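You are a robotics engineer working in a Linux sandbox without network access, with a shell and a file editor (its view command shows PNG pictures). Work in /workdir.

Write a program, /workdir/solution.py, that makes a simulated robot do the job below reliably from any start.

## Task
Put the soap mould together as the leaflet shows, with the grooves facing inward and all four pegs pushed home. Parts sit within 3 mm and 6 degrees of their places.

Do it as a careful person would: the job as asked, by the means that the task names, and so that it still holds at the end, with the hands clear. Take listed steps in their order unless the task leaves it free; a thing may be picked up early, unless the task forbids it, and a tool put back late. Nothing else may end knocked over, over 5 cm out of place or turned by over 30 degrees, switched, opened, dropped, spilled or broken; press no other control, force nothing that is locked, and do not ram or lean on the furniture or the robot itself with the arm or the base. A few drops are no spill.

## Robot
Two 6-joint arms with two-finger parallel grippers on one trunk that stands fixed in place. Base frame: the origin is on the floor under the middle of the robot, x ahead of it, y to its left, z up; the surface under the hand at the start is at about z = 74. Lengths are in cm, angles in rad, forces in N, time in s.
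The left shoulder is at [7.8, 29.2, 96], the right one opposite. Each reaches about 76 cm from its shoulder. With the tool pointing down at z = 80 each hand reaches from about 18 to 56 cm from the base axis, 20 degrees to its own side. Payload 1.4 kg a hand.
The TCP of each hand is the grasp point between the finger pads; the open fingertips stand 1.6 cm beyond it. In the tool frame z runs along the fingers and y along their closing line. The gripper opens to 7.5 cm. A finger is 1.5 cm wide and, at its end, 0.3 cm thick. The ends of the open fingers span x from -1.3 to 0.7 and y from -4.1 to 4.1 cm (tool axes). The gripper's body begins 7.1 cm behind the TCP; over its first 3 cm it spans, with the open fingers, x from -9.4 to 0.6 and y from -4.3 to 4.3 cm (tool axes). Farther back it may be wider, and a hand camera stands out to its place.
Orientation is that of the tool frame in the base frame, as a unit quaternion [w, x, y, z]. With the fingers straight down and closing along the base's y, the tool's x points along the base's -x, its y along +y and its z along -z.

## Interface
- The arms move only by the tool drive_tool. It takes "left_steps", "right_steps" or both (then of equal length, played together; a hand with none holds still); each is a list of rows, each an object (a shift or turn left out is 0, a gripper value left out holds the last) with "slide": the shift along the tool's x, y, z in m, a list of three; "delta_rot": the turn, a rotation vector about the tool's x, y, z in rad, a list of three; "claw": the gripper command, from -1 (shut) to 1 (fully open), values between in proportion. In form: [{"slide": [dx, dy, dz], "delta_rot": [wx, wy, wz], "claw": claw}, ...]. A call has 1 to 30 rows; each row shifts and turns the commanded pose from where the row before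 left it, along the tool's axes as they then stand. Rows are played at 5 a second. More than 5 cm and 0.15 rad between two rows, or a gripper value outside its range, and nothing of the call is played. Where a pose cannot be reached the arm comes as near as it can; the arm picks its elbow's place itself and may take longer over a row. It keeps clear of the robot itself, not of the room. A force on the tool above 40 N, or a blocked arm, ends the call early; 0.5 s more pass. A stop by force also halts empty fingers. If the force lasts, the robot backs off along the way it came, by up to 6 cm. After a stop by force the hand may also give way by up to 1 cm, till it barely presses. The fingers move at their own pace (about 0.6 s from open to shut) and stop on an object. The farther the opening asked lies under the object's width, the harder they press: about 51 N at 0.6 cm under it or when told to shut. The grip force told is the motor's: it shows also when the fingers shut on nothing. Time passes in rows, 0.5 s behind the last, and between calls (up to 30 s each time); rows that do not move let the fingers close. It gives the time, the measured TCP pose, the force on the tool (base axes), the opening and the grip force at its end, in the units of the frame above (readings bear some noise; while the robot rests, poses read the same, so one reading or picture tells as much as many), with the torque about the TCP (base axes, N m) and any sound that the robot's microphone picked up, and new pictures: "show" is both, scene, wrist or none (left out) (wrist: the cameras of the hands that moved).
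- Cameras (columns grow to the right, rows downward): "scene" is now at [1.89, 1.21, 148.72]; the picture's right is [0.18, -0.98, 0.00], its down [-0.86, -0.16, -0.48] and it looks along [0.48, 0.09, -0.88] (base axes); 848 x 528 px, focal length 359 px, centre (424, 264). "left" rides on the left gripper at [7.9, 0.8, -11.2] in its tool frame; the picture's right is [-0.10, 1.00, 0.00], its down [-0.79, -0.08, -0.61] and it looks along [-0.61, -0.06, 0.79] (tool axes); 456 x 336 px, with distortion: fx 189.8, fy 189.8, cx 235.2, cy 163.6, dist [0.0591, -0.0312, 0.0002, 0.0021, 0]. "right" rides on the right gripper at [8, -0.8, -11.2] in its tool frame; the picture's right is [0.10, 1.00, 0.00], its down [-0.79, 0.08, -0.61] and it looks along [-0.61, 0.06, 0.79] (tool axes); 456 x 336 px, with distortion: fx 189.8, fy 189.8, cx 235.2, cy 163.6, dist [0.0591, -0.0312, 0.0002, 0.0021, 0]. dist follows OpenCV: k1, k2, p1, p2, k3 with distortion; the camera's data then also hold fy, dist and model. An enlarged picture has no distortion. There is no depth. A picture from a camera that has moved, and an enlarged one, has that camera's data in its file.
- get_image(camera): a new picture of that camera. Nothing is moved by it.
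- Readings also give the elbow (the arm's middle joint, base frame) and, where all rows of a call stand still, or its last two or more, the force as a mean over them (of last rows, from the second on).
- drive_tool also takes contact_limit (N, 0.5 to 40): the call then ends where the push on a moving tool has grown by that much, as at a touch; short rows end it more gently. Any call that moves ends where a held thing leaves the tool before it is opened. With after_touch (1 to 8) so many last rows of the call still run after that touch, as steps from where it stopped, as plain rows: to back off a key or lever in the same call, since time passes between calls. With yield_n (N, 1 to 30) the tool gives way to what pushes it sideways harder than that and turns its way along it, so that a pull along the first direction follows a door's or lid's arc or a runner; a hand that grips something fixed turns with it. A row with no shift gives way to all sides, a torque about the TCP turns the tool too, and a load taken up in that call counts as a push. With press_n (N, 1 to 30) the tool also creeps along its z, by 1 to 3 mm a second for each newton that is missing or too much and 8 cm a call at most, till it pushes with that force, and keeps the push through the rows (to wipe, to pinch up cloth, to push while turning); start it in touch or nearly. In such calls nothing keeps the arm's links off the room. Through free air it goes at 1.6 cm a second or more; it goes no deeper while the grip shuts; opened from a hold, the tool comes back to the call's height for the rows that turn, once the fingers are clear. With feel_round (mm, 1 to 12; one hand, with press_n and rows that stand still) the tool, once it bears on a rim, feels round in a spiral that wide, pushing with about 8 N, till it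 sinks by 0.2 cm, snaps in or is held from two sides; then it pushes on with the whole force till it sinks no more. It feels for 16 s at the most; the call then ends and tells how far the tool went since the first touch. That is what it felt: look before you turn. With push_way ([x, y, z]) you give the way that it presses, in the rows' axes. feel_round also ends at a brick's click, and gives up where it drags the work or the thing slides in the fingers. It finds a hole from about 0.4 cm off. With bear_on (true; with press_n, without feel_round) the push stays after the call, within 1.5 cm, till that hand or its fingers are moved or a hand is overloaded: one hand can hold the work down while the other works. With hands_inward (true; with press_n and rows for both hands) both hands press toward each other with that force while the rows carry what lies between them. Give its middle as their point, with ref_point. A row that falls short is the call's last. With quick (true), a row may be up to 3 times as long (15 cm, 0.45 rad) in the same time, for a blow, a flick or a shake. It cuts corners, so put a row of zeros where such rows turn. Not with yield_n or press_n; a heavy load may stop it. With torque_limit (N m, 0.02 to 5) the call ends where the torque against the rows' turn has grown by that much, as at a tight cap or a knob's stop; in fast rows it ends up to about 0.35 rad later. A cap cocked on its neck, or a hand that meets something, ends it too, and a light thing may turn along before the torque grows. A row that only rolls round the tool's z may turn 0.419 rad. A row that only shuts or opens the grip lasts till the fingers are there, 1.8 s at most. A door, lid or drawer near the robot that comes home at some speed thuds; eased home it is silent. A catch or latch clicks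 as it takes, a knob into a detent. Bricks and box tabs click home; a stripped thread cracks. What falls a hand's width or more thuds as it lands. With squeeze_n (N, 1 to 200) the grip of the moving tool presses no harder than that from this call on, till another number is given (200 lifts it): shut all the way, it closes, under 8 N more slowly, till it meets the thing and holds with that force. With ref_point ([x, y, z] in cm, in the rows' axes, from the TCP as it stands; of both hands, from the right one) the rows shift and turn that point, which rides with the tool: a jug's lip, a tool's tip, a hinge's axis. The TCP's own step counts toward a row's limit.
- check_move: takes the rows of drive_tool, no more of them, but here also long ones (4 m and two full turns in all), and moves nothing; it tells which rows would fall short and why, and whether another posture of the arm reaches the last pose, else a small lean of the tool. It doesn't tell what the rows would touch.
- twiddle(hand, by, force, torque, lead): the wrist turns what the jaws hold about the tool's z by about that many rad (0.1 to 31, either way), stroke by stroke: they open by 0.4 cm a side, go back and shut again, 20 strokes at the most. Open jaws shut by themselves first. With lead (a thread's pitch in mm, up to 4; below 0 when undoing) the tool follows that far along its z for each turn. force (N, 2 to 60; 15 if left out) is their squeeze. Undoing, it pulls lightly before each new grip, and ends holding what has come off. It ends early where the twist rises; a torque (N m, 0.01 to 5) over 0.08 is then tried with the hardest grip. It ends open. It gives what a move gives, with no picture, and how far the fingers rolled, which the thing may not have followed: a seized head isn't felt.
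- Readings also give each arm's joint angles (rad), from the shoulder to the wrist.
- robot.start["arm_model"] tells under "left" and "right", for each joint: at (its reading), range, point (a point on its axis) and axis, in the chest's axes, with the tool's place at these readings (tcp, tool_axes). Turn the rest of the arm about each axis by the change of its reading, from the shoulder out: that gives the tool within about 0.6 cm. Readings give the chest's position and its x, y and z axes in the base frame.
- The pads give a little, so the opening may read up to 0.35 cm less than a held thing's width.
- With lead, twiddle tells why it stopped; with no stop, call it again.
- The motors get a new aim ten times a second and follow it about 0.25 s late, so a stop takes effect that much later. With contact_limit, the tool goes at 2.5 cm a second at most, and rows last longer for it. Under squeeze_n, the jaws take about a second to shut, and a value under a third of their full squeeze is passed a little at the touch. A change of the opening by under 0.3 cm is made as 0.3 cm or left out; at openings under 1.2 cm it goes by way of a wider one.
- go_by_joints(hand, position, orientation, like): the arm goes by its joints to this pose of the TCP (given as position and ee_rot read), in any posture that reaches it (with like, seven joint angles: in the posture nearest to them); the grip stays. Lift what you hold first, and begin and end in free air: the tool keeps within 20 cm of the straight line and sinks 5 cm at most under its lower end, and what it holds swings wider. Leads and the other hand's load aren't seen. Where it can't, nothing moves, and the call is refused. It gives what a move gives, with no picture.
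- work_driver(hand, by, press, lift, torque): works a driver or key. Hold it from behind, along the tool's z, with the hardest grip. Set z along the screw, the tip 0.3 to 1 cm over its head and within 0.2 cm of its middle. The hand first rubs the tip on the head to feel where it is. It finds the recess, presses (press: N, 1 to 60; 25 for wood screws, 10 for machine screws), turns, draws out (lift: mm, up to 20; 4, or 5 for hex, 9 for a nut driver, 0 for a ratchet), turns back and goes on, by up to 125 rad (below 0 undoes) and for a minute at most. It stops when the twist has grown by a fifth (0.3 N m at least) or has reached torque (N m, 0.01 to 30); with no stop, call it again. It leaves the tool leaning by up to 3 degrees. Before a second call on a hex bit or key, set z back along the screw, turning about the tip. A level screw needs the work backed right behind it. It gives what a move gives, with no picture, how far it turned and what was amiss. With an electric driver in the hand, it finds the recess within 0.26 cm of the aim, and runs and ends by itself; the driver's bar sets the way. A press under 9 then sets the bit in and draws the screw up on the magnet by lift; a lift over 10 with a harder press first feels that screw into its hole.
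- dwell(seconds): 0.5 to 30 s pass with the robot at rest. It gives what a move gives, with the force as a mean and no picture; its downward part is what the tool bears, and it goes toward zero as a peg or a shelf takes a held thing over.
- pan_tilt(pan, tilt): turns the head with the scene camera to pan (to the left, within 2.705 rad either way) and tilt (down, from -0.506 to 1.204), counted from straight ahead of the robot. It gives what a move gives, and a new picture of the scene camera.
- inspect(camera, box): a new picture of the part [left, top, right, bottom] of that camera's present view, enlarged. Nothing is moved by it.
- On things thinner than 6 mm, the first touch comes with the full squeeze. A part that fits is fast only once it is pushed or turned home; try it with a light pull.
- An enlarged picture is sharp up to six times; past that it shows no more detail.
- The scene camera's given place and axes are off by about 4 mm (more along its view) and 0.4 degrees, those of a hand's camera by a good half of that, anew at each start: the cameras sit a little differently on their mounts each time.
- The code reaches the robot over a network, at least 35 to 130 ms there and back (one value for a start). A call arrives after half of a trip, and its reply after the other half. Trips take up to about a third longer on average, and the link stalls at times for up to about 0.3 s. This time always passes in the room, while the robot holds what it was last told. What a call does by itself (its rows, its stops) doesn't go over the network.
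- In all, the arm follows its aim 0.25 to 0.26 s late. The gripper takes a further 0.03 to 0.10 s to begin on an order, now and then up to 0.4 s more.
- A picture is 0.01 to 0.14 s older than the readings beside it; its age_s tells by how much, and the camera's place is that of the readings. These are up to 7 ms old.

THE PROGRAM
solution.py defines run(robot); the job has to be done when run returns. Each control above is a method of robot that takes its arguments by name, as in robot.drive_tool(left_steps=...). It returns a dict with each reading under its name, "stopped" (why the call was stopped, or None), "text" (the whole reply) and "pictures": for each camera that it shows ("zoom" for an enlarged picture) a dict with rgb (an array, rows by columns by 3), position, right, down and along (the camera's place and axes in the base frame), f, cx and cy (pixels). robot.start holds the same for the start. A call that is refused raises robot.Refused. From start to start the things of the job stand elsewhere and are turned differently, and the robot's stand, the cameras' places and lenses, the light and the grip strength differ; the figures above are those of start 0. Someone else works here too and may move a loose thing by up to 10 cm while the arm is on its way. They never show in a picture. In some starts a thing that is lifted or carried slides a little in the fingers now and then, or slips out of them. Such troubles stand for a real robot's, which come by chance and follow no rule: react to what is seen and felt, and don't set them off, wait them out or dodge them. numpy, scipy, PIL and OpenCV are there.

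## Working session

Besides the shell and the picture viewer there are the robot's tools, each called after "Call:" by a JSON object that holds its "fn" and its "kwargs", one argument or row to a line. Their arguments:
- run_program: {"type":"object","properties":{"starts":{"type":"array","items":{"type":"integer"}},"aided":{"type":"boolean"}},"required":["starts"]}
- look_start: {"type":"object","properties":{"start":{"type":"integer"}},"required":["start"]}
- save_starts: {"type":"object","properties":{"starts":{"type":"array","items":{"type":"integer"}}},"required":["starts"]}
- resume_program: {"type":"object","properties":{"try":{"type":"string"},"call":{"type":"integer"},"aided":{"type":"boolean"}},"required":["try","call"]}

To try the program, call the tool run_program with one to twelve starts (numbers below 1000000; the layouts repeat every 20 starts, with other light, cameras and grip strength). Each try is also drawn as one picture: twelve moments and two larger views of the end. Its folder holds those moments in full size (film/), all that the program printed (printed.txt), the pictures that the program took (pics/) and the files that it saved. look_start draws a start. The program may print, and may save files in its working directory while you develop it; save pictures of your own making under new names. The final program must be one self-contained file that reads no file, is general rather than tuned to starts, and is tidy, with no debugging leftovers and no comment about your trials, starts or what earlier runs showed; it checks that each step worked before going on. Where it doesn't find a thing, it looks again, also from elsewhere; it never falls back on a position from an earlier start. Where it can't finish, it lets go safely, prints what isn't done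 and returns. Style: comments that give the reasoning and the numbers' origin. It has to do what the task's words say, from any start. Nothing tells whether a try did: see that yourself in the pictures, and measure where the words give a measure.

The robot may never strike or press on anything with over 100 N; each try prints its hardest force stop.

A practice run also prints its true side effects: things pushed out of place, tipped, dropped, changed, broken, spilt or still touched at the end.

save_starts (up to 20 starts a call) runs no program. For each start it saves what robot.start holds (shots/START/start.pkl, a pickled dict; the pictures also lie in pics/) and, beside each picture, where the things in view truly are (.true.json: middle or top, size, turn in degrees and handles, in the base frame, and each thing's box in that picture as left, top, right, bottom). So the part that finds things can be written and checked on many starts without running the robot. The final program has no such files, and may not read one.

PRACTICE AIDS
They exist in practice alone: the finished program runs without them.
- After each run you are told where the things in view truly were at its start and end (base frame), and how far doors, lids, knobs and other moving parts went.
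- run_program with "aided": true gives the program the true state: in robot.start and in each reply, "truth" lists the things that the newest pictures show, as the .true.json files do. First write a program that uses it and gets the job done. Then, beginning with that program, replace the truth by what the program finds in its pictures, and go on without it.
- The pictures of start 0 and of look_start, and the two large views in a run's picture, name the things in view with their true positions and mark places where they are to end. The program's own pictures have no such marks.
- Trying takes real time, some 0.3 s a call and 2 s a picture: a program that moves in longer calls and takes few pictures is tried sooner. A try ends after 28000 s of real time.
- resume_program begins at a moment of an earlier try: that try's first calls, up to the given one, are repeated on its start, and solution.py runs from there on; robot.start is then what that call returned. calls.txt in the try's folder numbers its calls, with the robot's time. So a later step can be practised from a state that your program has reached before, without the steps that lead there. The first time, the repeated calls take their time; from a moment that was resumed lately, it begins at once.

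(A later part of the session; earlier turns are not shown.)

```bash
cd /workdir; cat src/f_arm.py; cat src/g_world.py | head -230
```

```text
# ---------------------------------------------------------------------------
# One arm. Its readings come from the motors and are some degrees off, so it
# learns their faults from the cameras and takes its goals as true poses.
# ---------------------------------------------------------------------------

class Trouble(Exception):
    """A step did not go as planned."""


FULL_OPENING = 7.5


def camera_pose(picture):
    u, _, v = np.linalg.svd(np.c_[picture["right"], picture["down"], picture["along"]])
    return pose(picture["position"], u @ v)


class Kinematics:
    """Where a hand truly is at given joint readings. The faults are the zeros of the six joints, the shoulder's
    place as the head camera sees it, and the hand's place on the wrist; they explain all but SCATTER."""

    SPREAD = np.r_[np.array([1, 1, 1, 2.5, 2, 2]) * DEG, doubt_of(0.7, 0.6), doubt_of(0.15, 0.3)]
    SCATTER = doubt_of(0.1, 0.25)

    def __init__(self, side):
        self.side, self.root = side, pose(ARM_ROOT[side])
        self.faults, self.knowledge = np.zeros(18), np.diag(self.SPREAD**-2.0)
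        self.rest = np.eye(4)       # what the faults left unexplained at the last look

    def _ends(self, faults):
        return self.root @ stepped(faults[6:12]) @ inv(self.root), stepped(faults[12:]) @ self.rest

    def pose_at(self, q, change=0):
        faults = self.faults + change
        before, after = self._ends(faults)
        return before @ tool_pose(self.side, q + faults[:6]) @ after

    def joints_for(self, T):
        """The joint readings at which the hand truly has the pose T; T may be an array of poses."""
        before, after = self._ends(self.faults)
        return joints_for(self.side, inv(before) @ T @ inv(after)) - self.faults[:6]

    def _slopes(self, q):
        T = self.pose_at(q)
        return np.array([own_step(T, self.pose_at(q, change)) for change in 1e-3 * np.eye(18)]).T / 1e-3

    def doubt(self, q):
        J = self._slopes(q)
        return np.sqrt(np.diag(J @ np.linalg.solve(self.knowledge, J.T)))

    def learn(self, q, T, weight):
        """A step of a Kalman filter; the more surprising the measured pose T is, the less it counts."""
        self.rest = np.eye(4)
        J, miss = self._slopes(q), own_step(self.pose_at(q), T)
        surprise = miss @ np.linalg.solve(J @ np.linalg.solve(self.knowledge, J.T) + np.diag(self.SCATTER**2), miss)
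        gain = J.T / self.SCATTER**2 * weight / (1 + surprise / 20)
        self.knowledge += gain @ J
        self.faults += np.linalg.solve(self.knowledge, gain @ miss)
        self.rest = inv(self.pose_at(q)) @ T


class Arm:
    ROW_CM, ROW_RAD = 3.5, 0.13     # a little under the limits of drive_tool

    def __init__(self, robot, side):
        self.robot, self.side = robot, side
        self.sign = 1 if side == "left" else -1
        self.resting = np.array([self.sign * 1.35, 0.1, 1.7, 1.3, 0, 0])    # swung out of the head camera's view
        self.hand = Node(side + " hand", np.eye(4), PALM)
        self.fingers = [Node("finger", np.eye(4), FINGERS[s], self.hand) for s in BOTH]
        self.grasp = Node("grasp", np.eye(4), parent=self.hand)     # a load rides on this point between the pads
        self.links = [Node("link", np.eye(4), shape) for shape in (UPPER_LINK, FOREARM_LINK, WRIST)]
        self.model, self.unseen = Kinematics(side), 100.0
        self.load = self.grip = self.reading = None
        self.note(robot.start)
        self.aim, self.trim = self.reading, np.zeros(6)
        self.picture = robot.start["pictures"][side]
        self.mount = inv(self.reading) @ camera_pose(self.picture)
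        self.camera = Node(side + " camera", self.mount, parent=self.hand)
        self.table, self.acquainted = None, False

    @property
    def body(self):
        return [self.hand] + self.fingers + self.links

    @property
    def lost_load(self):
        """The soft pads make the opening read up to 0.35 cm less than the width of what they hold."""
        return self.load is not None and self.gap < self.grip.width - min(0.45, 0.6 * self.grip.width)

    def note(self, reply):
        """Take over the readings of a reply."""
        w, x, y, z = reply[self.side + "_ee_rot"]
        reading = pose(reply[self.side + "_position"], Rotation.from_quat([x, y, z, w]).as_matrix())
        if self.reading is not None:
            self.unseen += np.dot(apart(self.reading, reading), [1, 20])
        self.reading, self.joints = reading, joints_for(self.side, reading)
        self.gap, self.force = reply[self.side + "_finger_gap"], np.array(reply[self.side + "_ft_force"])
        self.hand.local = self.model.pose_at(self.joints)
        for s, node in zip(BOTH, self.fingers):
            node.local = pose([0, s * self.gap / 2, 0])
        for node, frame in zip(self.links, arm_frames(self.side, self.joints)):
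            node.local = frame

    def seen(self):
        """The hand's frame has just been measured. Looks close together tell little that is new."""
        self.model.learn(self.joints, self.hand.pose, min(self.unseen / 30, 1) ** 2 * self.acquainted)
        self.unseen = 0.0

    def doubt(self):
        """How far the hand may lie from where it is believed; this grows as it moves unseen."""
        return doubt_of(0.12, 0.4) + min(self.unseen / 60, 1) * (doubt_of(0.1, 0.2) + self.model.doubt(self.joints))

    def play(self, poses, opening=None, **options):
        """Drive through poses given as readings. Returns why the arm stopped early, if it did."""
        for first in range(0, len(poses), 30):
            rows = []
            for T in poses[first:first + 30]:
                step = own_step(self.aim, T)
                rows.append({"slide": (step[:3] / 100).tolist(), "delta_rot": step[3:].tolist()})
                if opening is not None:
                    rows[-1]["claw"] = float(np.clip(2 * opening / FULL_OPENING - 1, -1, 1))
                self.aim = T
            reply = self.robot.drive_tool(**{self.side + "_steps": rows}, **options)
            self.note(reply)
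            stopped = reply["stopped"] or next((line for line in reply if "out of reach" in line), None)
            if stopped:
                # The robot then commands the pose at which it stands.
                self.aim, self.trim = self.reading, np.zeros(6)
                return stopped
        return None

    def spaced(self, along, row_cm=ROW_CM):
        """Poses along a curve from 0 to 1, starting and ending gently, as few as the row limits allow."""
        count = 1
        while True:
            share = np.linspace(0, 1, count + 1)
            poses = [along(s) for s in (share + share**2 * (3 - 2 * share)) / 2]
            worst = (np.array([apart(a, b) for a, b in zip(poses, poses[1:])]) / [row_cm, self.ROW_RAD]).max()
            if worst <= 1:
                return poses[1:]
            count = max(count + 1, int(count * worst))

    def straight(self, start, goal, row_cm=ROW_CM):
        step = step_between(start, goal)
        return self.spaced(lambda share: nudged(start, step * share), row_cm)

    def swung(self, start, goal):
        """Poses between two sets of joint angles; unlike a straight line they are all within reach."""
        return self.spaced(lambda share: tool_pose(self.side, start + (goal - start) * share))

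    def command_for(self, T):
        return nudged(tool_pose(self.side, self.model.joints_for(T)), self.trim)

    def move(self, *goals, row_cm=1.0, **options):
        """Move in straight lines through true poses."""
        poses = [self.aim]
        for goal in goals:
            poses += self.straight(poses[-1], self.command_for(goal), row_cm)
        return self.play(poses[1:], **options)

    def learn_sag(self):
        """Call with the hand free. Each move ends some 0.5 mm off at random, so only a part of the lag is lasting."""
        lag = step_between(self.reading, self.aim)
        if np.linalg.norm(lag[:3]) < 0.7:
            self.trim += 0.35 * (lag - self.trim)

    def set_opening(self, opening):
        return self.play([self.aim] * 2, opening)
# ---------------------------------------------------------------------------
# What is known of the table: the parts, the seats that can take them, and the
# looks that keep this up to date. The head stays still, so its camera is the
# reference for all places.
# ---------------------------------------------------------------------------

def flat_doubt(cm, deg):
    """Spreads of a thing that stands on a level face."""
    return doubt_of([cm, cm, 0.001], [0.01, 0.01, deg])


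class Part(Node):
    def __init__(self, kind, number=None):
        super().__init__(kind if number is None else f"{kind} {number}", np.eye(4), SHAPES[kind])
        self.kind, self.seat, self.found, self.fallen = kind, None, False, False
        self.mishaps = collections.Counter()    # by arm and grip

    def doubt(self, cm, deg):
        """Spreads of a loose thing. One that has fallen over may also be tilted, most of all about its length."""
        return doubt_of(1.3 * cm, [2.5 * deg, deg, deg]) if self.fallen else flat_doubt(cm, deg)

    @property
    def plainness(self):
        """How plainly its edges show beside those of the other things; a peg is dark, round and mostly shaded."""
        return 0.4 if self.kind == "peg" else 1.0

    @property
    def turns(self):
        """Turns about the upright axis that leave the part as it was."""
        return {"end board": [0.0], "side board": [0.0], "peg": np.arange(24) * 15 * DEG}.get(self.kind, [0.0, np.pi])


class Seat:
    """A place for one kind of part. Drawn out along `way` by `depth`, the part is just clear of it."""

    def __init__(self, name, kind, parent, local, depth=0.0, way=UP, holders=()):
        self.name, self.kind, self.parent, self.local = name, kind, parent, local
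        self.depth, self.way, self.holders, self.part = depth, np.array(way, float), holders, None

    @property
    def nominal(self):
        return self.local if self.parent is None else self.parent.pose @ self.local

    @property
    def pose(self):
        """The nominal pose, following the boards that hold the part wherever their play has put them."""
        T = self.nominal
        holders = [seat for seat in self.holders if seat.part is not None]
        if not holders:
            return T
        x = np.array([apply(inv(T), seat.nominal[:3, 3])[0] * (len(holders) > 1) for seat in holders])
        shifts = np.array([apply(inv(T) @ seat.part.pose @ inv(seat.nominal) @ T, [at, 0, 3]) - [at, 0, 3]
                           for seat, at in zip(holders, x)])
        return T @ pose(shifts.mean(0) * [1, 1, 0], rot_z(shifts[:, 1] @ x / (x @ x + 1e-9)))

    @property
    def sideways(self):
        return not self.way[2]

    @property
    def slack(self):
        """How far short of home a part may seem. A side board must clear the peg holes; a divider sinks by its own
        weight, and is hard to measure once it is down in the mould."""
        return 0.17 if self.sideways else 0.45 if "divider" in self.kind else 0.25

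    def short_by(self, part):
        """How far the farther end of a part is from home; a side board is judged at the height of its holes."""
        reach = 7.4 if part.kind == "end board" else part.shape.bounds[1, 0]
        ends = apply(inv(self.pose) @ part.pose, [[s * reach, 0, 2.5 * self.sideways] for s in BOTH])
        return (ends @ self.way).max()

    def take(self, part):
        part.ride_on(self.parent)
        self.part, part.seat = part, self

    def release(self):
        self.part.ride_on(None)
        self.part.seat = None
        self.part = None


def mould_seats(base):
    """The seats of the mould, step by step as on the leaflet."""
    def seat(kind, x, y, z, quarters, depth, holders=(), way=UP):
        return Seat(f"{kind} at ({x:.0f}, {y:.0f})", kind, base, pose([x, y, z], rot_z(quarters * np.pi / 2)),
                    depth, way, holders)

    floor = BASE_TOP - POCKET_DEPTH
    ends = [seat("end board", s * END_X, 0, floor, s, POCKET_DEPTH) for s in BOTH]
    sides = [seat("side board", 0, s * SIDE_Y, BASE_TOP, 1 + s, 3.6, ends, way=[0, -1, 0]) for s in BOTH]
    pegs = [seat("peg", s * END_X, t * PEG_Y, BASE_TOP, 1 + t, TENON_TOP - POCKET_DEPTH, [end])
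            for s, end in zip(BOTH, ends) for t in BOTH]
    longs = [seat("long divider", 0, y, BASE_TOP, 0, 5.0, ends) for y in LONG_Y]
    shorts = [seat("short divider", x, 0, BASE_TOP, 1, 5.0, sides) for x in SHORT_X]
    battens = [seat("batten", 0, s * DOWEL_Y, floor + 5.58, 0, 1.62, ends) for s in BOTH]
    return [ends, sides, pegs, longs, shorts, battens]


# The level faces by which each thing is looked for: length, width, height above the table, material, and where
# the thing's own frame may lie relative to the face. Racks show best by the dividers in them.
CUES = {
    "base": [(33, 23, BASE_TOP, RED_WOOD, [pose()])],
    "long rack": [(24.6, 0.5, RACK_FLOOR + 5, WHITE, [pose([0, -y, 0]) for y in LONG_SLOTS]),
                  (14, 7.4, 1.95, RACK_WOOD, [pose()])],
    "short rack": [(15.4, 0.5, RACK_FLOOR + 5, WHITE, [pose([0, -y, 0]) for y in SHORT_SLOTS]),
                   (14.3, 10, 1.95, RACK_WOOD, [pose(R=rot_z(np.pi / 2))])],
    "side board": [(31, 1.4, 5, BROWN_WOOD, [pose()])],
    "end board": [(22, 1.8, 4.8, PALE_WOOD, [pose()]), (14.8, 1.8, 5.58, PALE_WOOD, [pose()])],
    "batten": [(29, 2, 1.3, DARK_WOOD, [pose()])],
    "peg block": [(14, 3.6, BLOCK_TOP, RACK_WOOD, [pose(R=rot_z(np.pi / 2))])],
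}
# Where the grooves of a board notch its top: places along it, distance from the middle, height.
NOTCHES = {"end board": (LONG_Y, 0.7, 5.58), "side board": (SHORT_X, 0.5, 5.0)}


def groove_sign(board, views):
    """Positive where the notches show on the side on which the board's pose has them, else negative."""
    places, y, z = NOTCHES[board.kind]
    marked = np.zeros(2)
    for view in views:
        for k, side in enumerate(BOTH):
            points = [[[x + along, side * y, z] for along in (-0.8, 0, 0.8)] for x in places]
            uv = view.pixels(apply(board.pose, points))[0]
            if view.shows(uv).all():
                before, notch, after = np.moveaxis(tint_of(view.colours(uv)) * [1, 3, 2], 1, 0)
                marked[k] += np.minimum(*np.linalg.norm([notch - before, notch - after], axis=2)).mean()
    return (marked[1] - marked[0]) / (marked.sum() + 0.05)


class World:
    HEAD = 0.12, 1.0        # pan and tilt from which the whole table shows
    TILES = [(x, y, 77) for x in (35, 66) for y in (-32, 15, 62)]
    BORNE_OUT, PLAIN = 0.3, 0.45    # in its true place a thing has a support of 0.4 to 0.7, in a false one under 0.25

    def __init__(self, robot):
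        self.robot = robot
        self.arms = [Arm(robot, side) for side in ("left", "right")]
        self.base = Part("base")
        self.stands = [Part(kind) for kind in ("long rack", "short rack", "peg block")]
        self.steps = mould_seats(self.base)
        self.parts = [Part(step[0].kind, k + 1) for step in self.steps for k in range(len(step))]
        self.slots = []
        for stand, kind, slots, floor, depth in zip(
                self.stands, ("long divider", "short divider", "peg"), (LONG_SLOTS, SHORT_SLOTS, SHORT_SLOTS),
                (RACK_FLOOR, RACK_FLOOR, BLOCK_FLOOR), (1.95, 1.95, BLOCK_TOP)):
            for y, part in zip(slots, self.of_kind(kind)):
                self.slots.append(Seat(f"{stand.kind} at {y:.0f}", kind, stand, pose([0, y, floor]), depth - floor))
                part.pose = self.slots[-1].pose
                self.slots[-1].take(part)
        self.head = self.picture = self.table = self.map = None
        self.from_edge = self.from_other = np.full((1, 1), 99.0)
        self.levelled = False

    def of_kind(self, kind):
        return [part for part in self.parts if part.kind == kind]

    def group(self, thing):
        """A thing and all that rides on it."""
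        return [other for other in [self.base] + self.stands + self.parts if thing in other.chain()]

    def play_in(self, thing, share=1.0):
        """Doubts about the parts in a stand. Its slots are 2.4 mm too wide, so a jolt leaves a divider leaning by 10
        degrees; its holes let a peg lean by 6."""
        return {part: share * (doubt_of([0.07, 0.07, 0.02], [3, 3, 0.01]) if part.kind == "peg" else
                               doubt_of([0.15, 0.08, 0.02], [6, 0.1, 0.4]))
                for part in self.parts if part.parent is thing and thing in self.stands}

    def holder(self, thing):
        """The arm that holds a thing, if any."""
        return next((arm for arm in self.arms if arm.hand in thing.chain()), None)

    def things(self):
        """All parts and stands whose places are known."""
        return [thing for thing in [self.base] + self.stands + self.parts
                if self.holder(thing) or thing.chain()[-1].found]

    def bodies(self):
        return self.things() + [node for arm in self.arms for node in arm.body]

    # -- pictures -----------------------------------------------------------

    def turn_head(self):
        self.picture = self.robot.pan_tilt(pan=self.HEAD[0], tilt=self.HEAD[1])["pictures"]["scene"]
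        self.head = Node("head camera", camera_pose(self.picture))
        view = View(self.picture, self.head, None, self.bare)
        view.measure_table()
        self.table = view.table

    def _enlarge(self, name, picture, camera, point, zoom):
        height, width = picture["rgb"].shape[:2]
        half = np.array([width, height]) / (2 * zoom)
        local = apply(inv(camera.pose), point)
        middle = local[:2] / max(local[2], 1) * picture["f"] + [picture["cx"], picture["cy"]]
        middle = np.clip(middle, half, [width, height] - half)
        box = np.r_[middle - half, middle + half].round().astype(int).tolist()
        return self.robot.inspect(camera=name, box=box)["pictures"]["zoom"]

    def head_view(self, point, f):
        """An enlarged picture from the head, centred on a point, with about this focal length."""
        picture = self._enlarge("scene", self.picture, self.head, point, min(f / self.picture["f"], 6))
        camera = Node("zoom", inv(camera_pose(self.picture)) @ camera_pose(picture), parent=self.head)
        view = View(picture, camera, self.table, self.bare)
        view.measure_table()
        return view

    def hand_view(self, arm, point=(0, 0, 0), zoom=1.0):
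        picture = self._enlarge(arm.side, arm.picture, arm.camera, point, zoom)
        camera = Node("zoom", inv(arm.reading @ arm.mount) @ camera_pose(picture), parent=arm.camera)
        view = View(picture, camera, arm.table, self.bare)
        if zoom == 1:
            view.measure_table()
            arm.table = view.table
        return view

    # -- surveys ------------------------------------------------------------

    def fit_alone(self, thing, views, cm, deg, starts=1):
        """Fit a loose thing, with what rides on it. Returns its support and the number of its visible marks."""
        group = self.group(thing)
        views = [view for view in views if view.shows(view.pixels(thing.pose[:3, 3])[0], 10)]
        if not views:
            return 0.0, 0
        others = [other for other in self.bodies() if other not in group]
        # Until the head camera's place is refined, the table may seem a few millimetres too high or low.
        doubt = thing.doubt(cm, deg) if self.levelled else doubt_of([cm, cm, 0.3], [0.3, 0.3, deg])
        fit = Fit(views, group, group + others, {thing: doubt, **self.play_in(thing)}, starts, rounds=3, spacing=7)
        support, count = fit.support()
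        return support * min(count / (30 * thing.plainness), 1) / thing.plainness**0.5, count

    def overlaps(self, thing):
```

```bash
cd /workdir; cat src/g_world.py | tail -n +231
```

```text
        """Whether a thing in its present pose would be inside another one."""
        core = apply(thing.pose, thing.shape.bounds.mean(0) + np.outer(np.linspace(-0.3, 0.3, 7), [1, 0, 0])
                     * np.ptp(thing.shape.bounds, axis=0))
        return any(other.shape.gap(apply(inv(other.pose), core)).min() < 0.2
                   for other in self.things() if thing not in other.chain())

    def search_standing(self, thing, table_map):
        """Look for a thing all over the table, among the places that no other thing takes up. Returns its support."""
        group = self.group(thing)
        best, kept = 0.0, [node.local for node in group]
        last, thing.fallen = kept, False
        for *face, frames in CUES.get(thing.kind, []):
            tried = 0
            for place in table_map.rectangles(*face):
                if best > self.PLAIN or tried > 5:
                    break
                for frame in frames:
                    for node, local in zip(group, last):
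                        node.local = local
                    # What rides on a thing tells its ends apart; it will not have been turned right round.
                    thing.pose = min((place @ pose(R=rot_z(turn)) @ frame for turn in thing.turns),
                                     key=lambda T: apart(T, thing.pose)[1])
                    if not self.overlaps(thing):
                        tried += 1 / len(frames)
                        support, _ = self.fit_alone(thing, table_map.views, 0.6, 1.5, starts=12)
                        if support > best and not self.overlaps(thing):
                            best, kept = support, [node.local for node in group]
        for node, local in zip(group, kept):
            node.local = local
        if thing.kind in NOTCHES and groove_sign(thing, table_map.views) < 0:
            thing.pose = thing.pose @ pose(R=rot_z(np.pi))
        return best

    def search_fallen(self, part, table_map):
        """Try a part in every attitude where its colour shows unaccounted for. Returns its support."""
        part.fallen, last = True, part.pose
        obstacles, eye = Obstacles(self, [part]), table_map.views[0].camera.pose[:3, 3]
        middle, length = part.shape.bounds.mean(0), np.ptp(part.shape.bounds, axis=0).max()
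        attitudes = [rot_y(np.pi / 2)] if part.kind == "peg" else [rot_x(roll) for roll in np.arange(0, 360, 30) * DEG]

        def rated(T, cm, deg, starts):
            # One camera tells distance badly, but a part has to rest on something.
            part.pose = obstacles.rested(T, part.shape, eye)
            support, count = self.fit_alone(part, table_map.views, cm, deg, starts)
            # A board's plain back matches its grooved face too, so it is the sum of what is borne out that counts.
            merit = (support - 0.2) * count * (1 - 0.02 * apart(last, part.pose)[1])
            return merit * (obstacles.room_for_part(part.pose, part.shape) > -0.8), support, part.pose

        found = [(0.0, 0.0, last)]
        for place, shown in table_map.patches(part.shape.material, self.bodies(), self.bare)[:3]:
            if 0.35 * length < shown and max(support for _, support, _ in found) < self.PLAIN:
                # Either end may be hidden.
                shifts = [0] if shown > length - 2 else np.array(BOTH) * (length - shown) / 2
                found += [rated(place @ pose([shift, 0, 0], rot_z(turn) @ R) @ pose(-middle), 0.7, 3.5, 12)
                          for shift, turn, R in itertools.product(shifts, (0, np.pi), attitudes)]
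        found = [rated(T, 0.3, 2, 20) for _, _, T in sorted(found, key=lambda entry: -entry[0])[:5]]
        log("fallen", *[f"{m:.0f}/{s:.2f}" for m, s, _ in found])
        _, support, T = max(found, key=lambda entry: entry[0])
        part.pose = obstacles.rested(T, part.shape, eye)
        return support

    def search_seats(self, part, views):
        """Look for a part in the empty seats of its kind, where it may have fallen back in. Returns whether it has."""
        last = part.pose
        for seat in self.slots + sum(self.steps, []):
            if seat.kind == part.kind and seat.part is None and seat.parent.found:
                part.pose = seat.pose
                seat.take(part)
                doubt = self.play_in(seat.parent).get(part, doubt_of(0.1, 1))
                support, count = Fit(views, [part], self.bodies(), {part: doubt}, starts=20).support()
                log("in seat?", seat.name, support, count)
                if support > self.BORNE_OUT * part.plainness**0.5 and count > 10:
                    return True
                seat.release()
        part.pose = last
        return False

    def search(self, thing, table_map):
        last = thing.pose
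        support = self.search_standing(thing, table_map)
        if support < self.PLAIN and thing in self.parts and self.from_edge.size > 1:
            standing, thing.pose = thing.pose, last
            fallen = self.search_fallen(thing, table_map)
            if fallen < support + 0.05:
                thing.pose, thing.fallen = standing, False
            support = max(support, fallen)
            if support < self.PLAIN and self.search_seats(thing, table_map.views):
                support, thing.fallen = 1.0, False
        thing.found = support > self.BORNE_OUT
        if not thing.found:
            thing.pose = last
        log("search", thing.name, support, thing.fallen, thing.pose[:3, 3], yaw_of(thing.pose) / DEG, tilt_of(thing.pose) / DEG)

    def search_all(self, table_map):
        for thing in self.loose():
            if not thing.found:
                self.search(thing, table_map)

    def lose(self, part):
        """The part is not where it was thought to be."""
        if part.seat is not None:
            part.seat.release()
        part.ride_on(None)
        part.found = False

    def refind(self, thing, cm, deg):
        """Find a thing that has been shifted by hand to about its present pose."""
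        views = [self.head_view(thing.pose[:3, 3], 1100)]
        if self.fit_alone(thing, views, cm, deg, starts=60)[0] < self.BORNE_OUT:
            raise Trouble(f"the {thing.name} is not where it should have slid to")

    def loose(self):
        """The things that stand on the table by themselves, the large ones first."""
        things = [thing for thing in [self.base] + self.stands + self.parts if thing.parent is None]
        return sorted(things, key=lambda thing: [*CUES, thing.kind].index(thing.kind))

    def survey(self):
        """Find everything anew that is no longer in its last known place. The arms must be out of the way."""
        self.map = TableMap([self.head_view(point, 1100) for point in self.TILES])
        for thing in self.loose():
            thing.found = thing.found and self.fit_alone(thing, self.map.views, 0.3, 1, starts=8)[0] > self.BORNE_OUT
        self.search_all(self.map)
        if not self.levelled:
            self.level()
            self.search_all(self.map)
            self.chart()
        elif all(thing.found for thing in self.loose()):
            self.chart()

    def examine(self):
        """Measure the mounted parts one by one. Those that are gone leave their seats; returns those not home."""
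        mounted, proud = self.group(self.base)[1:], []
        views = [self.head_view(apply(self.base.pose, [s * 7.5, t * 5.5, 5]), 2200)
                 for s, t in itertools.product(BOTH, BOTH) if mounted]
        self.fit_alone(self.base, views, 0.1, 0.4)
        for part in mounted:
            seat = part.seat
            part.pose = seat.pose
            doubt = doubt_of([0.07, 0.3, 0.02], [1, 0.1, 1]) if seat.sideways else doubt_of([0.06, 0.05, 0.3], [0.7, 1, 0.2])
            for share in (1, 4):
                # The wide search is only for a part that the narrow one does not find.
                support, count = Fit(views, [part], self.bodies(), {part: doubt * share}, starts=20 * share).support()
                if support > 0.2 * part.plainness:
                    break
            log("examined", part.name, support, count, seat.short_by(part), own_step(seat.pose, part.pose))
            if support < 0.15 * part.plainness and count > 10:
                # It may only be hard to see; it counts as gone if it shows somewhere else.
                self.lose(part)
                self.search(part, self.map)
                if not part.found:
                    part.pose = seat.pose
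                    seat.take(part)
            elif seat.short_by(part) > np.clip(seat.slack, 0.2, 0.3):
                proud.append(part)
        return proud

    def level(self):
        """Everything stands on the table, which fixes the head camera's height and lean."""
        found = [thing for thing in self.loose() if thing.found]
        if len(found) < 4:
            raise Trouble("too few of the parts show on the table")
        eye = self.head.pose[:3, 3]
        for thing in found:
            p = thing.pose[:3, 3]
            thing.pose = pose(eye + (p - eye) * (TABLE_Z - eye[2]) / (p[2] - eye[2]), rot_z(yaw_of(thing.pose)))
        doubts = {thing: flat_doubt(0.5, 1) for thing in found}
        Fit(self.map.views, self.things(), self.bodies(), {self.head: doubt_of(0.4, 0.4), **doubts}, rounds=5)
        self.map.layers.clear()
        self.levelled = True

    def chart(self):
        """Chart the table top in cells of 1 cm: how far each is from its edge and from things that are no parts."""
        step = self.map.PX
        xy = self.map.xy[::step, ::step]
        tint = cv2.blur(self.map.tints(0), (step, step))[::step, ::step]
        green = (abs(tint - [-0.3, 0, 0]) < [0.55, 0.085, 0.12]).all(-1) & self.map.tints(0)[::step, ::step].any(-1)
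        eye = self.head.pose[:3, 3]
        rays = unit(np.dstack([xy, np.full(xy.shape[:2], TABLE_Z)]).reshape(-1, 3) - eye)
        hidden = look_along(eye, rays, self.bodies())[1].reshape(green.shape)
        parts = ((hidden != TABLE) & (hidden != ROBOT)).astype(np.uint8)
        # The table's legs are green too, but narrow.
        top = cv2.morphologyEx(green | cv2.dilate(parts, np.ones((3, 3))), cv2.MORPH_OPEN, np.ones((9, 9)),
                               borderValue=0)
        _, labels, sizes, _ = cv2.connectedComponentsWithStats(top)
        outline = cv2.convexHull(np.argwhere(labels == 1 + sizes[1:, -1].argmax())[:, ::-1])
        top = cv2.fillConvexPoly(np.zeros_like(top), outline, 1)
        bare = cv2.medianBlur(green.astype(np.uint8), 3)
        other = top & (1 - cv2.dilate(bare | (hidden != TABLE), np.ones((3, 3))))
        other = cv2.dilate(cv2.medianBlur(other, 3), np.ones((3, 3)))
        self.from_edge, self.from_other = (cv2.distanceTransform(free, cv2.DIST_L2, 5) for free in (top, 1 - other))

    def bare(self, points):
        return (self.charted(self.from_edge, points) > 0) & (self.charted(self.from_other, points) > 0)

    def charted(self, chart, points):
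        cell = np.clip((points[..., :2] - TableMap.LOW).round().astype(int), 0, np.array(chart.shape) - 1)
        return chart[cell[..., 0], cell[..., 1]]
```

```bash
cd /workdir; cat src/h_plan.py
```

```text
# ---------------------------------------------------------------------------
# Planning: which arm takes a part with which grip, and where the part is set
# down on the way if no one grip serves at both ends.
# ---------------------------------------------------------------------------

SAFE_Z = TABLE_Z + 11.2     # hands travel above this; the pegs of the finished mould end 9.2 cm above the table


class Grip:
    """The hand's pose in a part's frame. `point` of the part comes to lie at `pad` of the tool; `room` is left
    between the part and each open finger. The hand comes from above when the part is turned by `lying`."""

    def __init__(self, point, heading, pitch, width, cost, room=0.7, pad=(-0.3, 0, 0.6), rough=False, lying=None):
        self.flat, self.attitude = lying is not None, np.eye(3) if lying is None else lying
        R = self.attitude.T @ downward(heading, pitch * DEG)
        self.pose, self.pad = pose(point - R @ pad, R), pad
        self.width, self.opening, self.rough = width, width + 2 * room, rough
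        self.name = f"{'flat ' * self.flat}at {point[0]:.0f}, heading {heading / DEG:.0f}, pitch {pitch}"
        # At a pitch of 10 degrees the wrist is right above the fingertips, and a push bends it least.
        self.cost = cost + ((pitch - 10) / 25) ** 2


def backed_off(T, share=1.0):
    """Where an open hand waits before it takes the pose T: its tips are then a centimetre above the part."""
    up_between_fingers = UP - T[..., :3, 1] * T[..., 2, 1, None]
    return shifted(T, share * (up_between_fingers * 1.2 - T[..., :3, 2] * 2.0))


def tips_below_pad(pitch):
    """How far the lowest corner of the fingertips lies below a grip's usual pad point."""
    return np.cos(pitch * DEG) + max(0.97 * np.sin(pitch * DEG), -0.09 * np.sin(pitch * DEG))


def hand_shapes(T, opening):
    return [(T, PALM)] + [(T @ pose([0, s * opening / 2, 0]), FINGERS[s]) for s in BOTH]


def gap_between(these, those):
    """Least distance between two lists of (pose, shape)."""
    return min(b.gap(apply(inv(B) @ A, a.points)).min()
               for one, other in ((these, those), (those, these)) for A, a in one for B, b in other)


@functools.lru_cache
def grips_for(kind):
    pitches = range(-20, 46, 5)
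    if kind == "peg":
        return [Grip([0, 0, 6.5], 0, pitch, 1.6, 0, room=1.0) for pitch in range(0, 51, 5)]
    (_, _, _), (_, half, top) = SHAPES[kind].bounds
    top, span = {"end board": (5.58, 4), "short divider": (5, 1.2), "long divider": (5, 6)}.get(kind, (top, 10))
    grips = []
    for heading in [0, np.pi] if kind in NOTCHES else [0]:
        for x, pitch in itertools.product(np.linspace(-span, span, 5 if span < 5 else 11), pitches):
            # A batten is so low that the fingertips have to be kept 0.25 cm above its underside.
            grips.append(Grip([x, 0, max(top - 0.9, tips_below_pad(pitch) + 0.25)], heading, pitch, 2 * half,
                              (x / 4) ** 2, room=1.2 if "divider" in kind else 0.7))
    if kind == "end board":
        # A dowel can be taken from any side, and so at full stretch. That is only to bring the board nearer.
        for s, heading, pitch in itertools.product(BOTH, np.arange(0, 360, 15) * DEG, (30, 40, 45, 50)):
            grips.append(Grip([s * DOWEL_Y, 0, 6.45], heading, pitch, 0.84, 6, pad=(0.1, 0, 1.15), rough=True))
    return grips


# Where a lying part offers two parallel faces to the pads: place along it, and their heights in the upright part.
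FLAT_SPOTS = {
    "end board": [(x, 0, 5.58) for x in (-2.5, 0, 2.5)] + [(s * 9.6, 2.1, TENON_TOP) for s in BOTH],
    "side board": [(x, 0, 5) for x in range(-14, 15, 2)],
    "long divider": [(x, 0, 5) for x in (-9.8, -4.9, 0, 4.9, 9.8)],
    "short divider": [(x, 0, 5) for x in (-6, -4.5, 0, 4.5, 6)],
    "batten": [(x, 0, 1.3) for x in range(-12, 13, 3)],
}


@functools.lru_cache
def flat_grips_for(kind):
    """Grips on a part that lies on its side."""
    shape, grips = SHAPES[kind], []
    for heading, pitch in itertools.product((0, np.pi), range(-30, 46, 15)):
        if kind == "peg":
            # The shank lies 0.6 cm above the table, and the fingertips have to reach past its middle.
            grips += [Grip([0.45 - tips_below_pad(pitch), 0, z], heading, pitch, 0.85, (pitch / 15) ** 2,
                           lying=rot_y(np.pi / 2)) for z in (2.0, 3.0)]
            continue
        half = shape.bounds[1, 1]
        above = tips_below_pad(pitch) + min(0.5 * half, 0.25) - half
        grips += [Grip([x, face * above, (low + high) / 2], heading, pitch, high - low,
                       (x / 5) ** 2 + (pitch / 60 / half) ** 2, room=0.55, lying=rot_x(face * np.pi / 2))
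                  for face in BOTH for x, low, high in FLAT_SPOTS[kind]]
    return [grip for grip in grips if gap_between(hand_shapes(grip.pose, grip.width + 0.5), [(np.eye(4), shape)]) > 0.15]


class Obstacles:
    """Things that a hand or its load must keep clear of; with `built`, also the mould as it will stand."""

    def __init__(self, world, without=(), built=False):
        self.world = world
        if built:
            without = list(without) + [part for part in world.parts if part.kind != "batten"]
        self.things = [(inv((thing.seat or thing).pose), thing.shape) for thing in world.things() if thing not in without]
        if built:
            self.things += [(inv(seat.nominal), SHAPES[seat.kind]) for step in world.steps[:-1] for seat in step]
        self.points = np.vstack([apply(np.linalg.inv(T), shape.points) for T, shape in self.things])

    def gap(self, points):
        """Least distance of the points from the things and the table."""
        least = points[:, 2].min() - TABLE_Z
        for T, shape in self.things:
            own = apply(T, points)
            near = own[((own > shape.bounds[0] - 2) & (own < shape.bounds[1] + 2)).all(1)]
            least = shape.gap(near).min(initial=least)
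        return least

    def room_for_hand(self, T, opening):
        """Clearance of a hand, the space between its fingers included. The rough palm needs 0.5 cm more."""
        own = apply(inv(T), self.points)
        own = own[(abs(own[:, 1]) < 7) & (own[:, 2] < 3) & (abs(own[:, 0]) < 12)]
        folded = np.c_[own[:, 0], np.maximum(abs(own[:, 1]) - opening / 2, 0.14), own[:, 2]]
        tips = FINGERS[1].vertices + [0, opening / 2, 0]
        tips, palm = apply(T, np.vstack([tips, tips * [1, -1, 1]])), apply(T, PALM.vertices)
        outline = np.vstack([tips, palm])
        from_other = self.world.charted(self.world.from_other, outline[outline[:, 2] < TABLE_Z + 20]).min(initial=9)
        return min(FINGERS[1].gap(folded).min(initial=9), PALM.gap(own[own[:, 2] < -3]).min(initial=9) - 0.5,
                   self.gap(tips), self.gap(palm) - 0.5, from_other - 0.5)

    def lets_in(self, T, opening, margin):
        """Whether a hand can come down to T. Heights are known better than places, so it is tried a little higher."""
        return all(self.room_for_hand(at, opening) > margin
                   for at in (shifted(T, UP * max(margin - 0.05, 0)), backed_off(T, 0.5), backed_off(T)))

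    def room_for_part(self, T, shape):
        own = apply(inv(T), self.points)
        near = own[((own > shape.bounds[0] - 2) & (own < shape.bounds[1] + 2)).all(1)]
        return min(shape.gap(near).min(initial=9), self.gap(apply(T, shape.vertices)))

    def rested(self, T, shape, eye):
        """T moved along the line of sight from eye to the lowest place at which the shape is clear of everything."""
        sight = eye - apply(T, shape.bounds.mean(0))
        sight /= sight[2]
        lowest = shifted(T, sight * (TABLE_Z - apply(T, shape.vertices)[:, 2].min()))
        places = (shifted(lowest, sight * rise) for rise in np.arange(0, 9, 0.2))
        return next((place for place in places if self.room_for_part(place, shape) > -0.15), T)


def spare_seats(world, part):
    """Free places where a part stands safely for a while. Dividers and pegs need a slot or a hole."""
    if part.kind in CUES:
        return free_places(world, part)
    return [seat for seat in world.slots + sum(world.steps, [])
            if seat.kind == part.kind and seat.part is None and seat.parent.found]


def free_places(world, part):
    """Places with room for a part on the table; an end board may also stand on the middle of the base."""
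    low, high = part.shape.bounds
    line = np.outer(np.linspace(low[0], high[0], 15), [1, 0, 0])
    others = np.vstack([apply(thing.pose, thing.shape.points) for thing in world.things()
                        if thing not in (part, world.base)])
    tree, to_base, seats = cKDTree(others[:, :2]), inv(world.base.pose), []
    for x, y, yaw in itertools.product(range(24, 62, 3), range(-45, 66, 3), np.arange(0, 360, 30) * DEG):
        T = pose([x, y, TABLE_Z], rot_z(yaw))
        points = apply(T, line)
        on_base = abs(apply(to_base, points))[:, :2]
        if part.kind == "end board" and (on_base[2:-2] < [END_X - 2.5, 10]).all():
            T[2, 3] += BASE_TOP
        elif (on_base < [16.5 + 2.5, 11.5 + 2.5]).all(1).any() or world.charted(world.from_edge, points).min() < 2.5:
            continue
        if world.charted(world.from_other, points).min() > 4 and tree.query(points[:, :2])[0].min() > 3:
            seats.append(Seat(f"a free place at ({x}, {y})", part.kind, None, T))
    return seats


def strain(margin):
    """The cost of a pose whose joints are this far from their ends."""
    return np.where(margin > 0.03, (np.maximum(0.35 - margin, 0) / 0.17) ** 2, np.inf)


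Hop = collections.namedtuple("Hop", "part arm grip start seat turn cost")


class Planner:
    """Finds the cheapest way for a part into a seat. Costs stand for awkwardness: grips off the middle, a leaning
    hand, joints near their ends, and every setting down."""

    HOP_COST = 4.0

    def __init__(self, world, part, goal, margin=0.4, built=False):
        self.world, self.part, self.margin = world, part, margin
        self.obstacles = Obstacles(world, [part], built)
        held = [(arm, arm.grip) for arm in world.arms if arm.load is part]
        self.holds = held + [(arm, grip) for arm in world.arms for grip in grips_for(part.kind)]
        here = part.seat or Seat("its place", part.kind, None, part.pose)
        self.seats, self.costs, self.checked = [], np.zeros((0, len(part.turns), len(self.holds))), set()
        self._add([here, goal])
        if held:
            self.start_with(0)

    def start_with(self, hold):
        """The part is already in this hold, so the first hop has to do with it."""
        self.costs[0] = np.inf
        self.costs[0, 0, hold] = 0
        self.checked.add((0, 0, hold))

    def _add(self, seats):
        turns = np.array([pose(R=rot_z(turn)) for turn in self.part.turns])
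        places = np.array([seat.pose for seat in seats])
        drawn = np.array([T[:3, :3] @ seat.way * (seat.depth + 0.6) for T, seat in zip(places, seats)])
        costs = np.zeros((len(seats), len(turns), len(self.holds)))
        for k, (arm, grip) in enumerate(self.holds):
            hands = places[:, None] @ turns @ grip.pose
            margin = np.min([joint_margin(arm.model.joints_for(T))
                             for T in (hands, shifted(hands, drawn[:, None]), backed_off(hands))], axis=0)
            costs[..., k] = strain(margin) + grip.cost / 2 + self.part.mishaps[arm, grip.name]
            costs[[grip.flat or grip.rough and seat.depth > 0 for seat in seats], :, k] = np.inf
        self.seats, self.costs = self.seats + seats, np.concatenate([self.costs, costs])

    def _clear(self, seat, turn, hold):
        grip, seat = self.holds[hold][1], self.seats[seat]
        T = seat.pose @ pose(R=rot_z(self.part.turns[turn])) @ grip.pose
        if PALM.gap(apply(inv(grip.pose), self.part.shape.points)).min() < 0.8:
            return False
        return self.obstacles.lets_in(T, grip.opening, self.margin)

    def _cheapest(self):
        """Cost and stops (seat, turn, hold) of the cheapest route from the first seat to the second."""
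        turn, cost = self.costs.argmin(1), self.costs.min(1)
        reached = np.where(np.arange(len(cost)) == 0, 0.0, np.inf)
        routes, best = [[]] * len(cost), (np.inf, [])
        for _ in range(3):
            taken = reached[:, None] + cost
            source = taken.argmin(0)
            brought = taken.min(0) + cost + self.HOP_COST
            hold, reached = brought.argmin(1), brought.min(1)
            routes = [routes[source[h]] + [(source[h], turn[source[h], h], h), (s, turn[s, h], h)]
                      for s, h in enumerate(hold)]
            best = min(best, (reached[1], routes[1]), key=lambda found: found[0])
        return best

    def _solve(self):
        while True:
            total, stops = self._cheapest()
            if total == np.inf:
                return total, []
            blocked = [stop for stop in stops if stop not in self.checked and not self._clear(*stop)]
            if not blocked:
                return total, stops
            self.checked.update(set(stops) - set(blocked))
            self.costs[tuple(np.transpose(blocked))] = np.inf

    def route(self, relays=True):
        """The hops of the best route, each with the cost of the whole; none if there is no way."""
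        total, stops = self._solve()
        if relays and total > 2.5 * self.HOP_COST and len(self.seats) == 2:
            spare = [seat for seat in spare_seats(self.world, self.part) if seat is not self.seats[1]]
            if spare:
                self._add(spare)
                total, stops = self._solve()
        return [Hop(self.part, *self.holds[hold], self.part.turns[first], self.seats[seat], self.part.turns[last], total)
                for (_, first, hold), (seat, last, _) in zip(stops[::2], stops[1::2])]


class Handover:
    """No one grip both picks a lying part up and stands it on its edge. So one hand takes it across its height and
    holds it out, upright or leaning, and the other takes it from there by its top."""

    WAIT = 3.5          # the empty hand comes and leaves by a pose backed off this many times as far as usual

    def __init__(self, world, part, goal, margin):
        self.world, self.part, self.margin = world, part, margin
        lean = rot_y if part.kind == "peg" else rot_x
        self.places = np.array([pose([x, y, TABLE_Z + z], rot_z(yaw * DEG) @ lean(tilt * DEG)) for x, y, z, yaw, tilt
                                in itertools.product((32, 39, 46), (-12, 0, 12), (18, 24), range(0, 360, 15), range(-60, 61, 15))])
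        self.planner = Planner(world, part, goal, margin)
        self.give = self.take = self.place = None

    def _strain(self, arm, hands):
        joints = [arm.model.joints_for(T) for T in (hands, backed_off(hands, self.WAIT))]
        return strain(np.minimum(*map(joint_margin, joints)))

    def _picks(self, arm):
        """The best few grips, with their costs, in which the arm can pick the part up."""
        if any(other.load is self.part for other in self.world.arms):
            return [(0.0, arm.grip)] if arm.load is self.part else []
        rated = []
        for grip in flat_grips_for(self.part.kind):
            T = self.part.pose @ grip.pose
            margin = joint_margin(arm.model.joints_for(np.array([T, backed_off(T)]))).min()
            cost = strain(margin) + grip.cost / 2 + self.part.mishaps[arm, grip.name]
            if cost < np.inf and self.planner.obstacles.lets_in(T, grip.opening, self.margin):
                rated.append((cost, grip))
        return sorted(rated, key=lambda pick: pick[0])[:12]

    def _options(self):
        """Pairs of holds that meet at some place, with their cost and that of each place."""
        for giver, taker in itertools.permutations(self.world.arms):
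            gives = [(cost + self._strain(giver, self.places @ grip.pose), grip) for cost, grip in self._picks(giver)]
            for hold, (arm, grip) in enumerate(self.planner.holds):
                if gives and arm is taker and not grip.rough and grip.cost < 4:
                    for turn in self.part.turns:
                        taking = self._strain(taker, self.places @ pose(R=rot_z(turn)) @ grip.pose)
                        taking += grip.cost + self.part.mishaps[arm, grip.name]
                        for giving, flat in gives:
                            best = np.argpartition(giving + taking, 6)[:6]
                            yield ((giving + taking)[best].min(), Hop(self.part, giver, flat, 0, None, 0, 0), hold, turn,
                                   sorted(best, key=lambda k: giving[k] + taking[k]))

    def _passes(self, hop, place, others):
        """Whether a hand keeps clear of the others, and of the table, on its way between a grip and its rest."""
        T = place @ pose(R=rot_z(hop.start)) @ hop.grip.pose
        model, opening = hop.arm.model, hop.grip.opening
        waiting = model.joints_for(backed_off(T, self.WAIT))
        near = [backed_off(T, share) for share in (0, 1, 2)]
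        far = [model.pose_at(q) for q in np.linspace(waiting, hop.arm.resting, 14)]
        return (joint_margin(waiting) > 0.03
                and all((apply(at, PALM.vertices).min(0) > [18, -99, SAFE_Z + 1]).all() for at in (T, far[0]))
                and all(gap_between(hand_shapes(at, opening), others[1:]) > 1.0 for at in near)
                and all(gap_between(hand_shapes(at, opening), others) > 2.5 for at in far))

    def plan(self):
        """Choose both grips and the meeting place. Returns whether there is a way."""
        usable = functools.lru_cache(lambda hold: self.planner.start_with(hold) or bool(self.planner.route()))
        for cost, give, hold, turn, places in sorted(self._options(), key=lambda option: option[0])[:1500]:
            take = Hop(self.part, *self.planner.holds[hold], turn, None, 0, cost)

            def shapes(hop, place):
                return [(place, self.part.shape)] + hand_shapes(place @ pose(R=rot_z(hop.start)) @ hop.grip.pose, hop.grip.opening)

            if cost < np.inf and gap_between(shapes(give, np.eye(4))[1:], shapes(take, np.eye(4))[1:]) > 1.0 and usable(hold):
                for place in self.places[places]:
                    if self._passes(give, place, shapes(take, place)) and self._passes(take, place, shapes(give, place)):
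                        self.give, self.take, self.place = give, take, place
                        return True
        return False


class Pull:
    """Draws a low thing nearer that is out of a grip's reach: the open fingers, which reach farther when they lean
    outward, go down behind its long side and come back. The hand is at `along` of that side."""

    BEHIND = 0.9        # between the fingers and the thing when they go down
    TIP_HEIGHT = 0.45

    def __init__(self, thing, arm, along, pitch):
        self.thing, self.arm, self.along, self.pitch, self.distance = thing, arm, along, pitch * DEG, 0.0
        self.side = np.sign(apply(inv(thing.pose), ARM_ROOT[arm.side])[1])

    @property
    def way(self):
        return self.thing.pose[:3, 1] * self.side

    def hand(self, drawn=0.0):
        """The hand's pose when the fingers have come this far beyond their first touch."""
        _, half, height = self.thing.shape.bounds[1]
        R = downward(np.arctan2(self.way[1], self.way[0]), self.pitch)
        behind = half + (height - self.TIP_HEIGHT) * np.tan(self.pitch) - drawn
        tip = apply(self.thing.pose, [self.along, -self.side * behind, self.TIP_HEIGHT])
        return pose(tip - R @ [FINGER_FRONT, 0, FINGER_SECTIONS[0][0]], R)

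    def outcome(self, drawn):
        """Where the thing slides to. Pulled off its middle it also turns, against friction that acts on average a
        quarter of its length from the middle."""
        lever = np.sign(self.along) * max(abs(self.along) - FULL_OPENING / 2, 0)
        spread = (self.thing.shape.bounds[1, 0] / 2) ** 2
        T = self.thing.pose
        return nudged(T, np.r_[self.way * spread, 0, 0, self.side * lever] * drawn / (spread + lever**2))

    def extend(self, world, most):
        """Find how far the thing can be drawn. Returns that distance."""
        for_hand, for_thing = Obstacles(world), Obstacles(world, world.group(self.thing))
        start = self.hand(-self.BEHIND)
        if joint_margin(self.arm.model.joints_for(np.array([start, shifted(start, UP * 3)]))).min() < 0.06 \
                or for_hand.room_for_hand(start, FULL_OPENING) < 0.25:
            return 0.0
        for drawn in np.arange(1, most + 0.1, 0.5):
            hand, T = self.hand(drawn), shifted(self.outcome(drawn), UP)
            if joint_margin(self.arm.model.joints_for(hand)) < 0.06 or for_thing.room_for_hand(hand, FULL_OPENING) < 0.25 \
                    or for_thing.room_for_part(T, self.thing.shape) < 0.7 \
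                    or world.charted(world.from_edge, apply(T, self.thing.shape.vertices)).min() < 1:
                break
            self.distance = drawn
        return self.distance


def pulls_for(world, thing, most):
    """For each arm and place along the thing, the most upright pull that is worth while."""
    found = []
    for arm, along in itertools.product(world.arms, [0] if thing is world.base else [-12, -9, -6, 0, 6, 9, 12]):
        pulls = (Pull(thing, arm, along, pitch) for pitch in range(15, 51, 5))
        found += itertools.islice((pull for pull in pulls if pull.extend(world, most) >= 2), 1)
    return found
```

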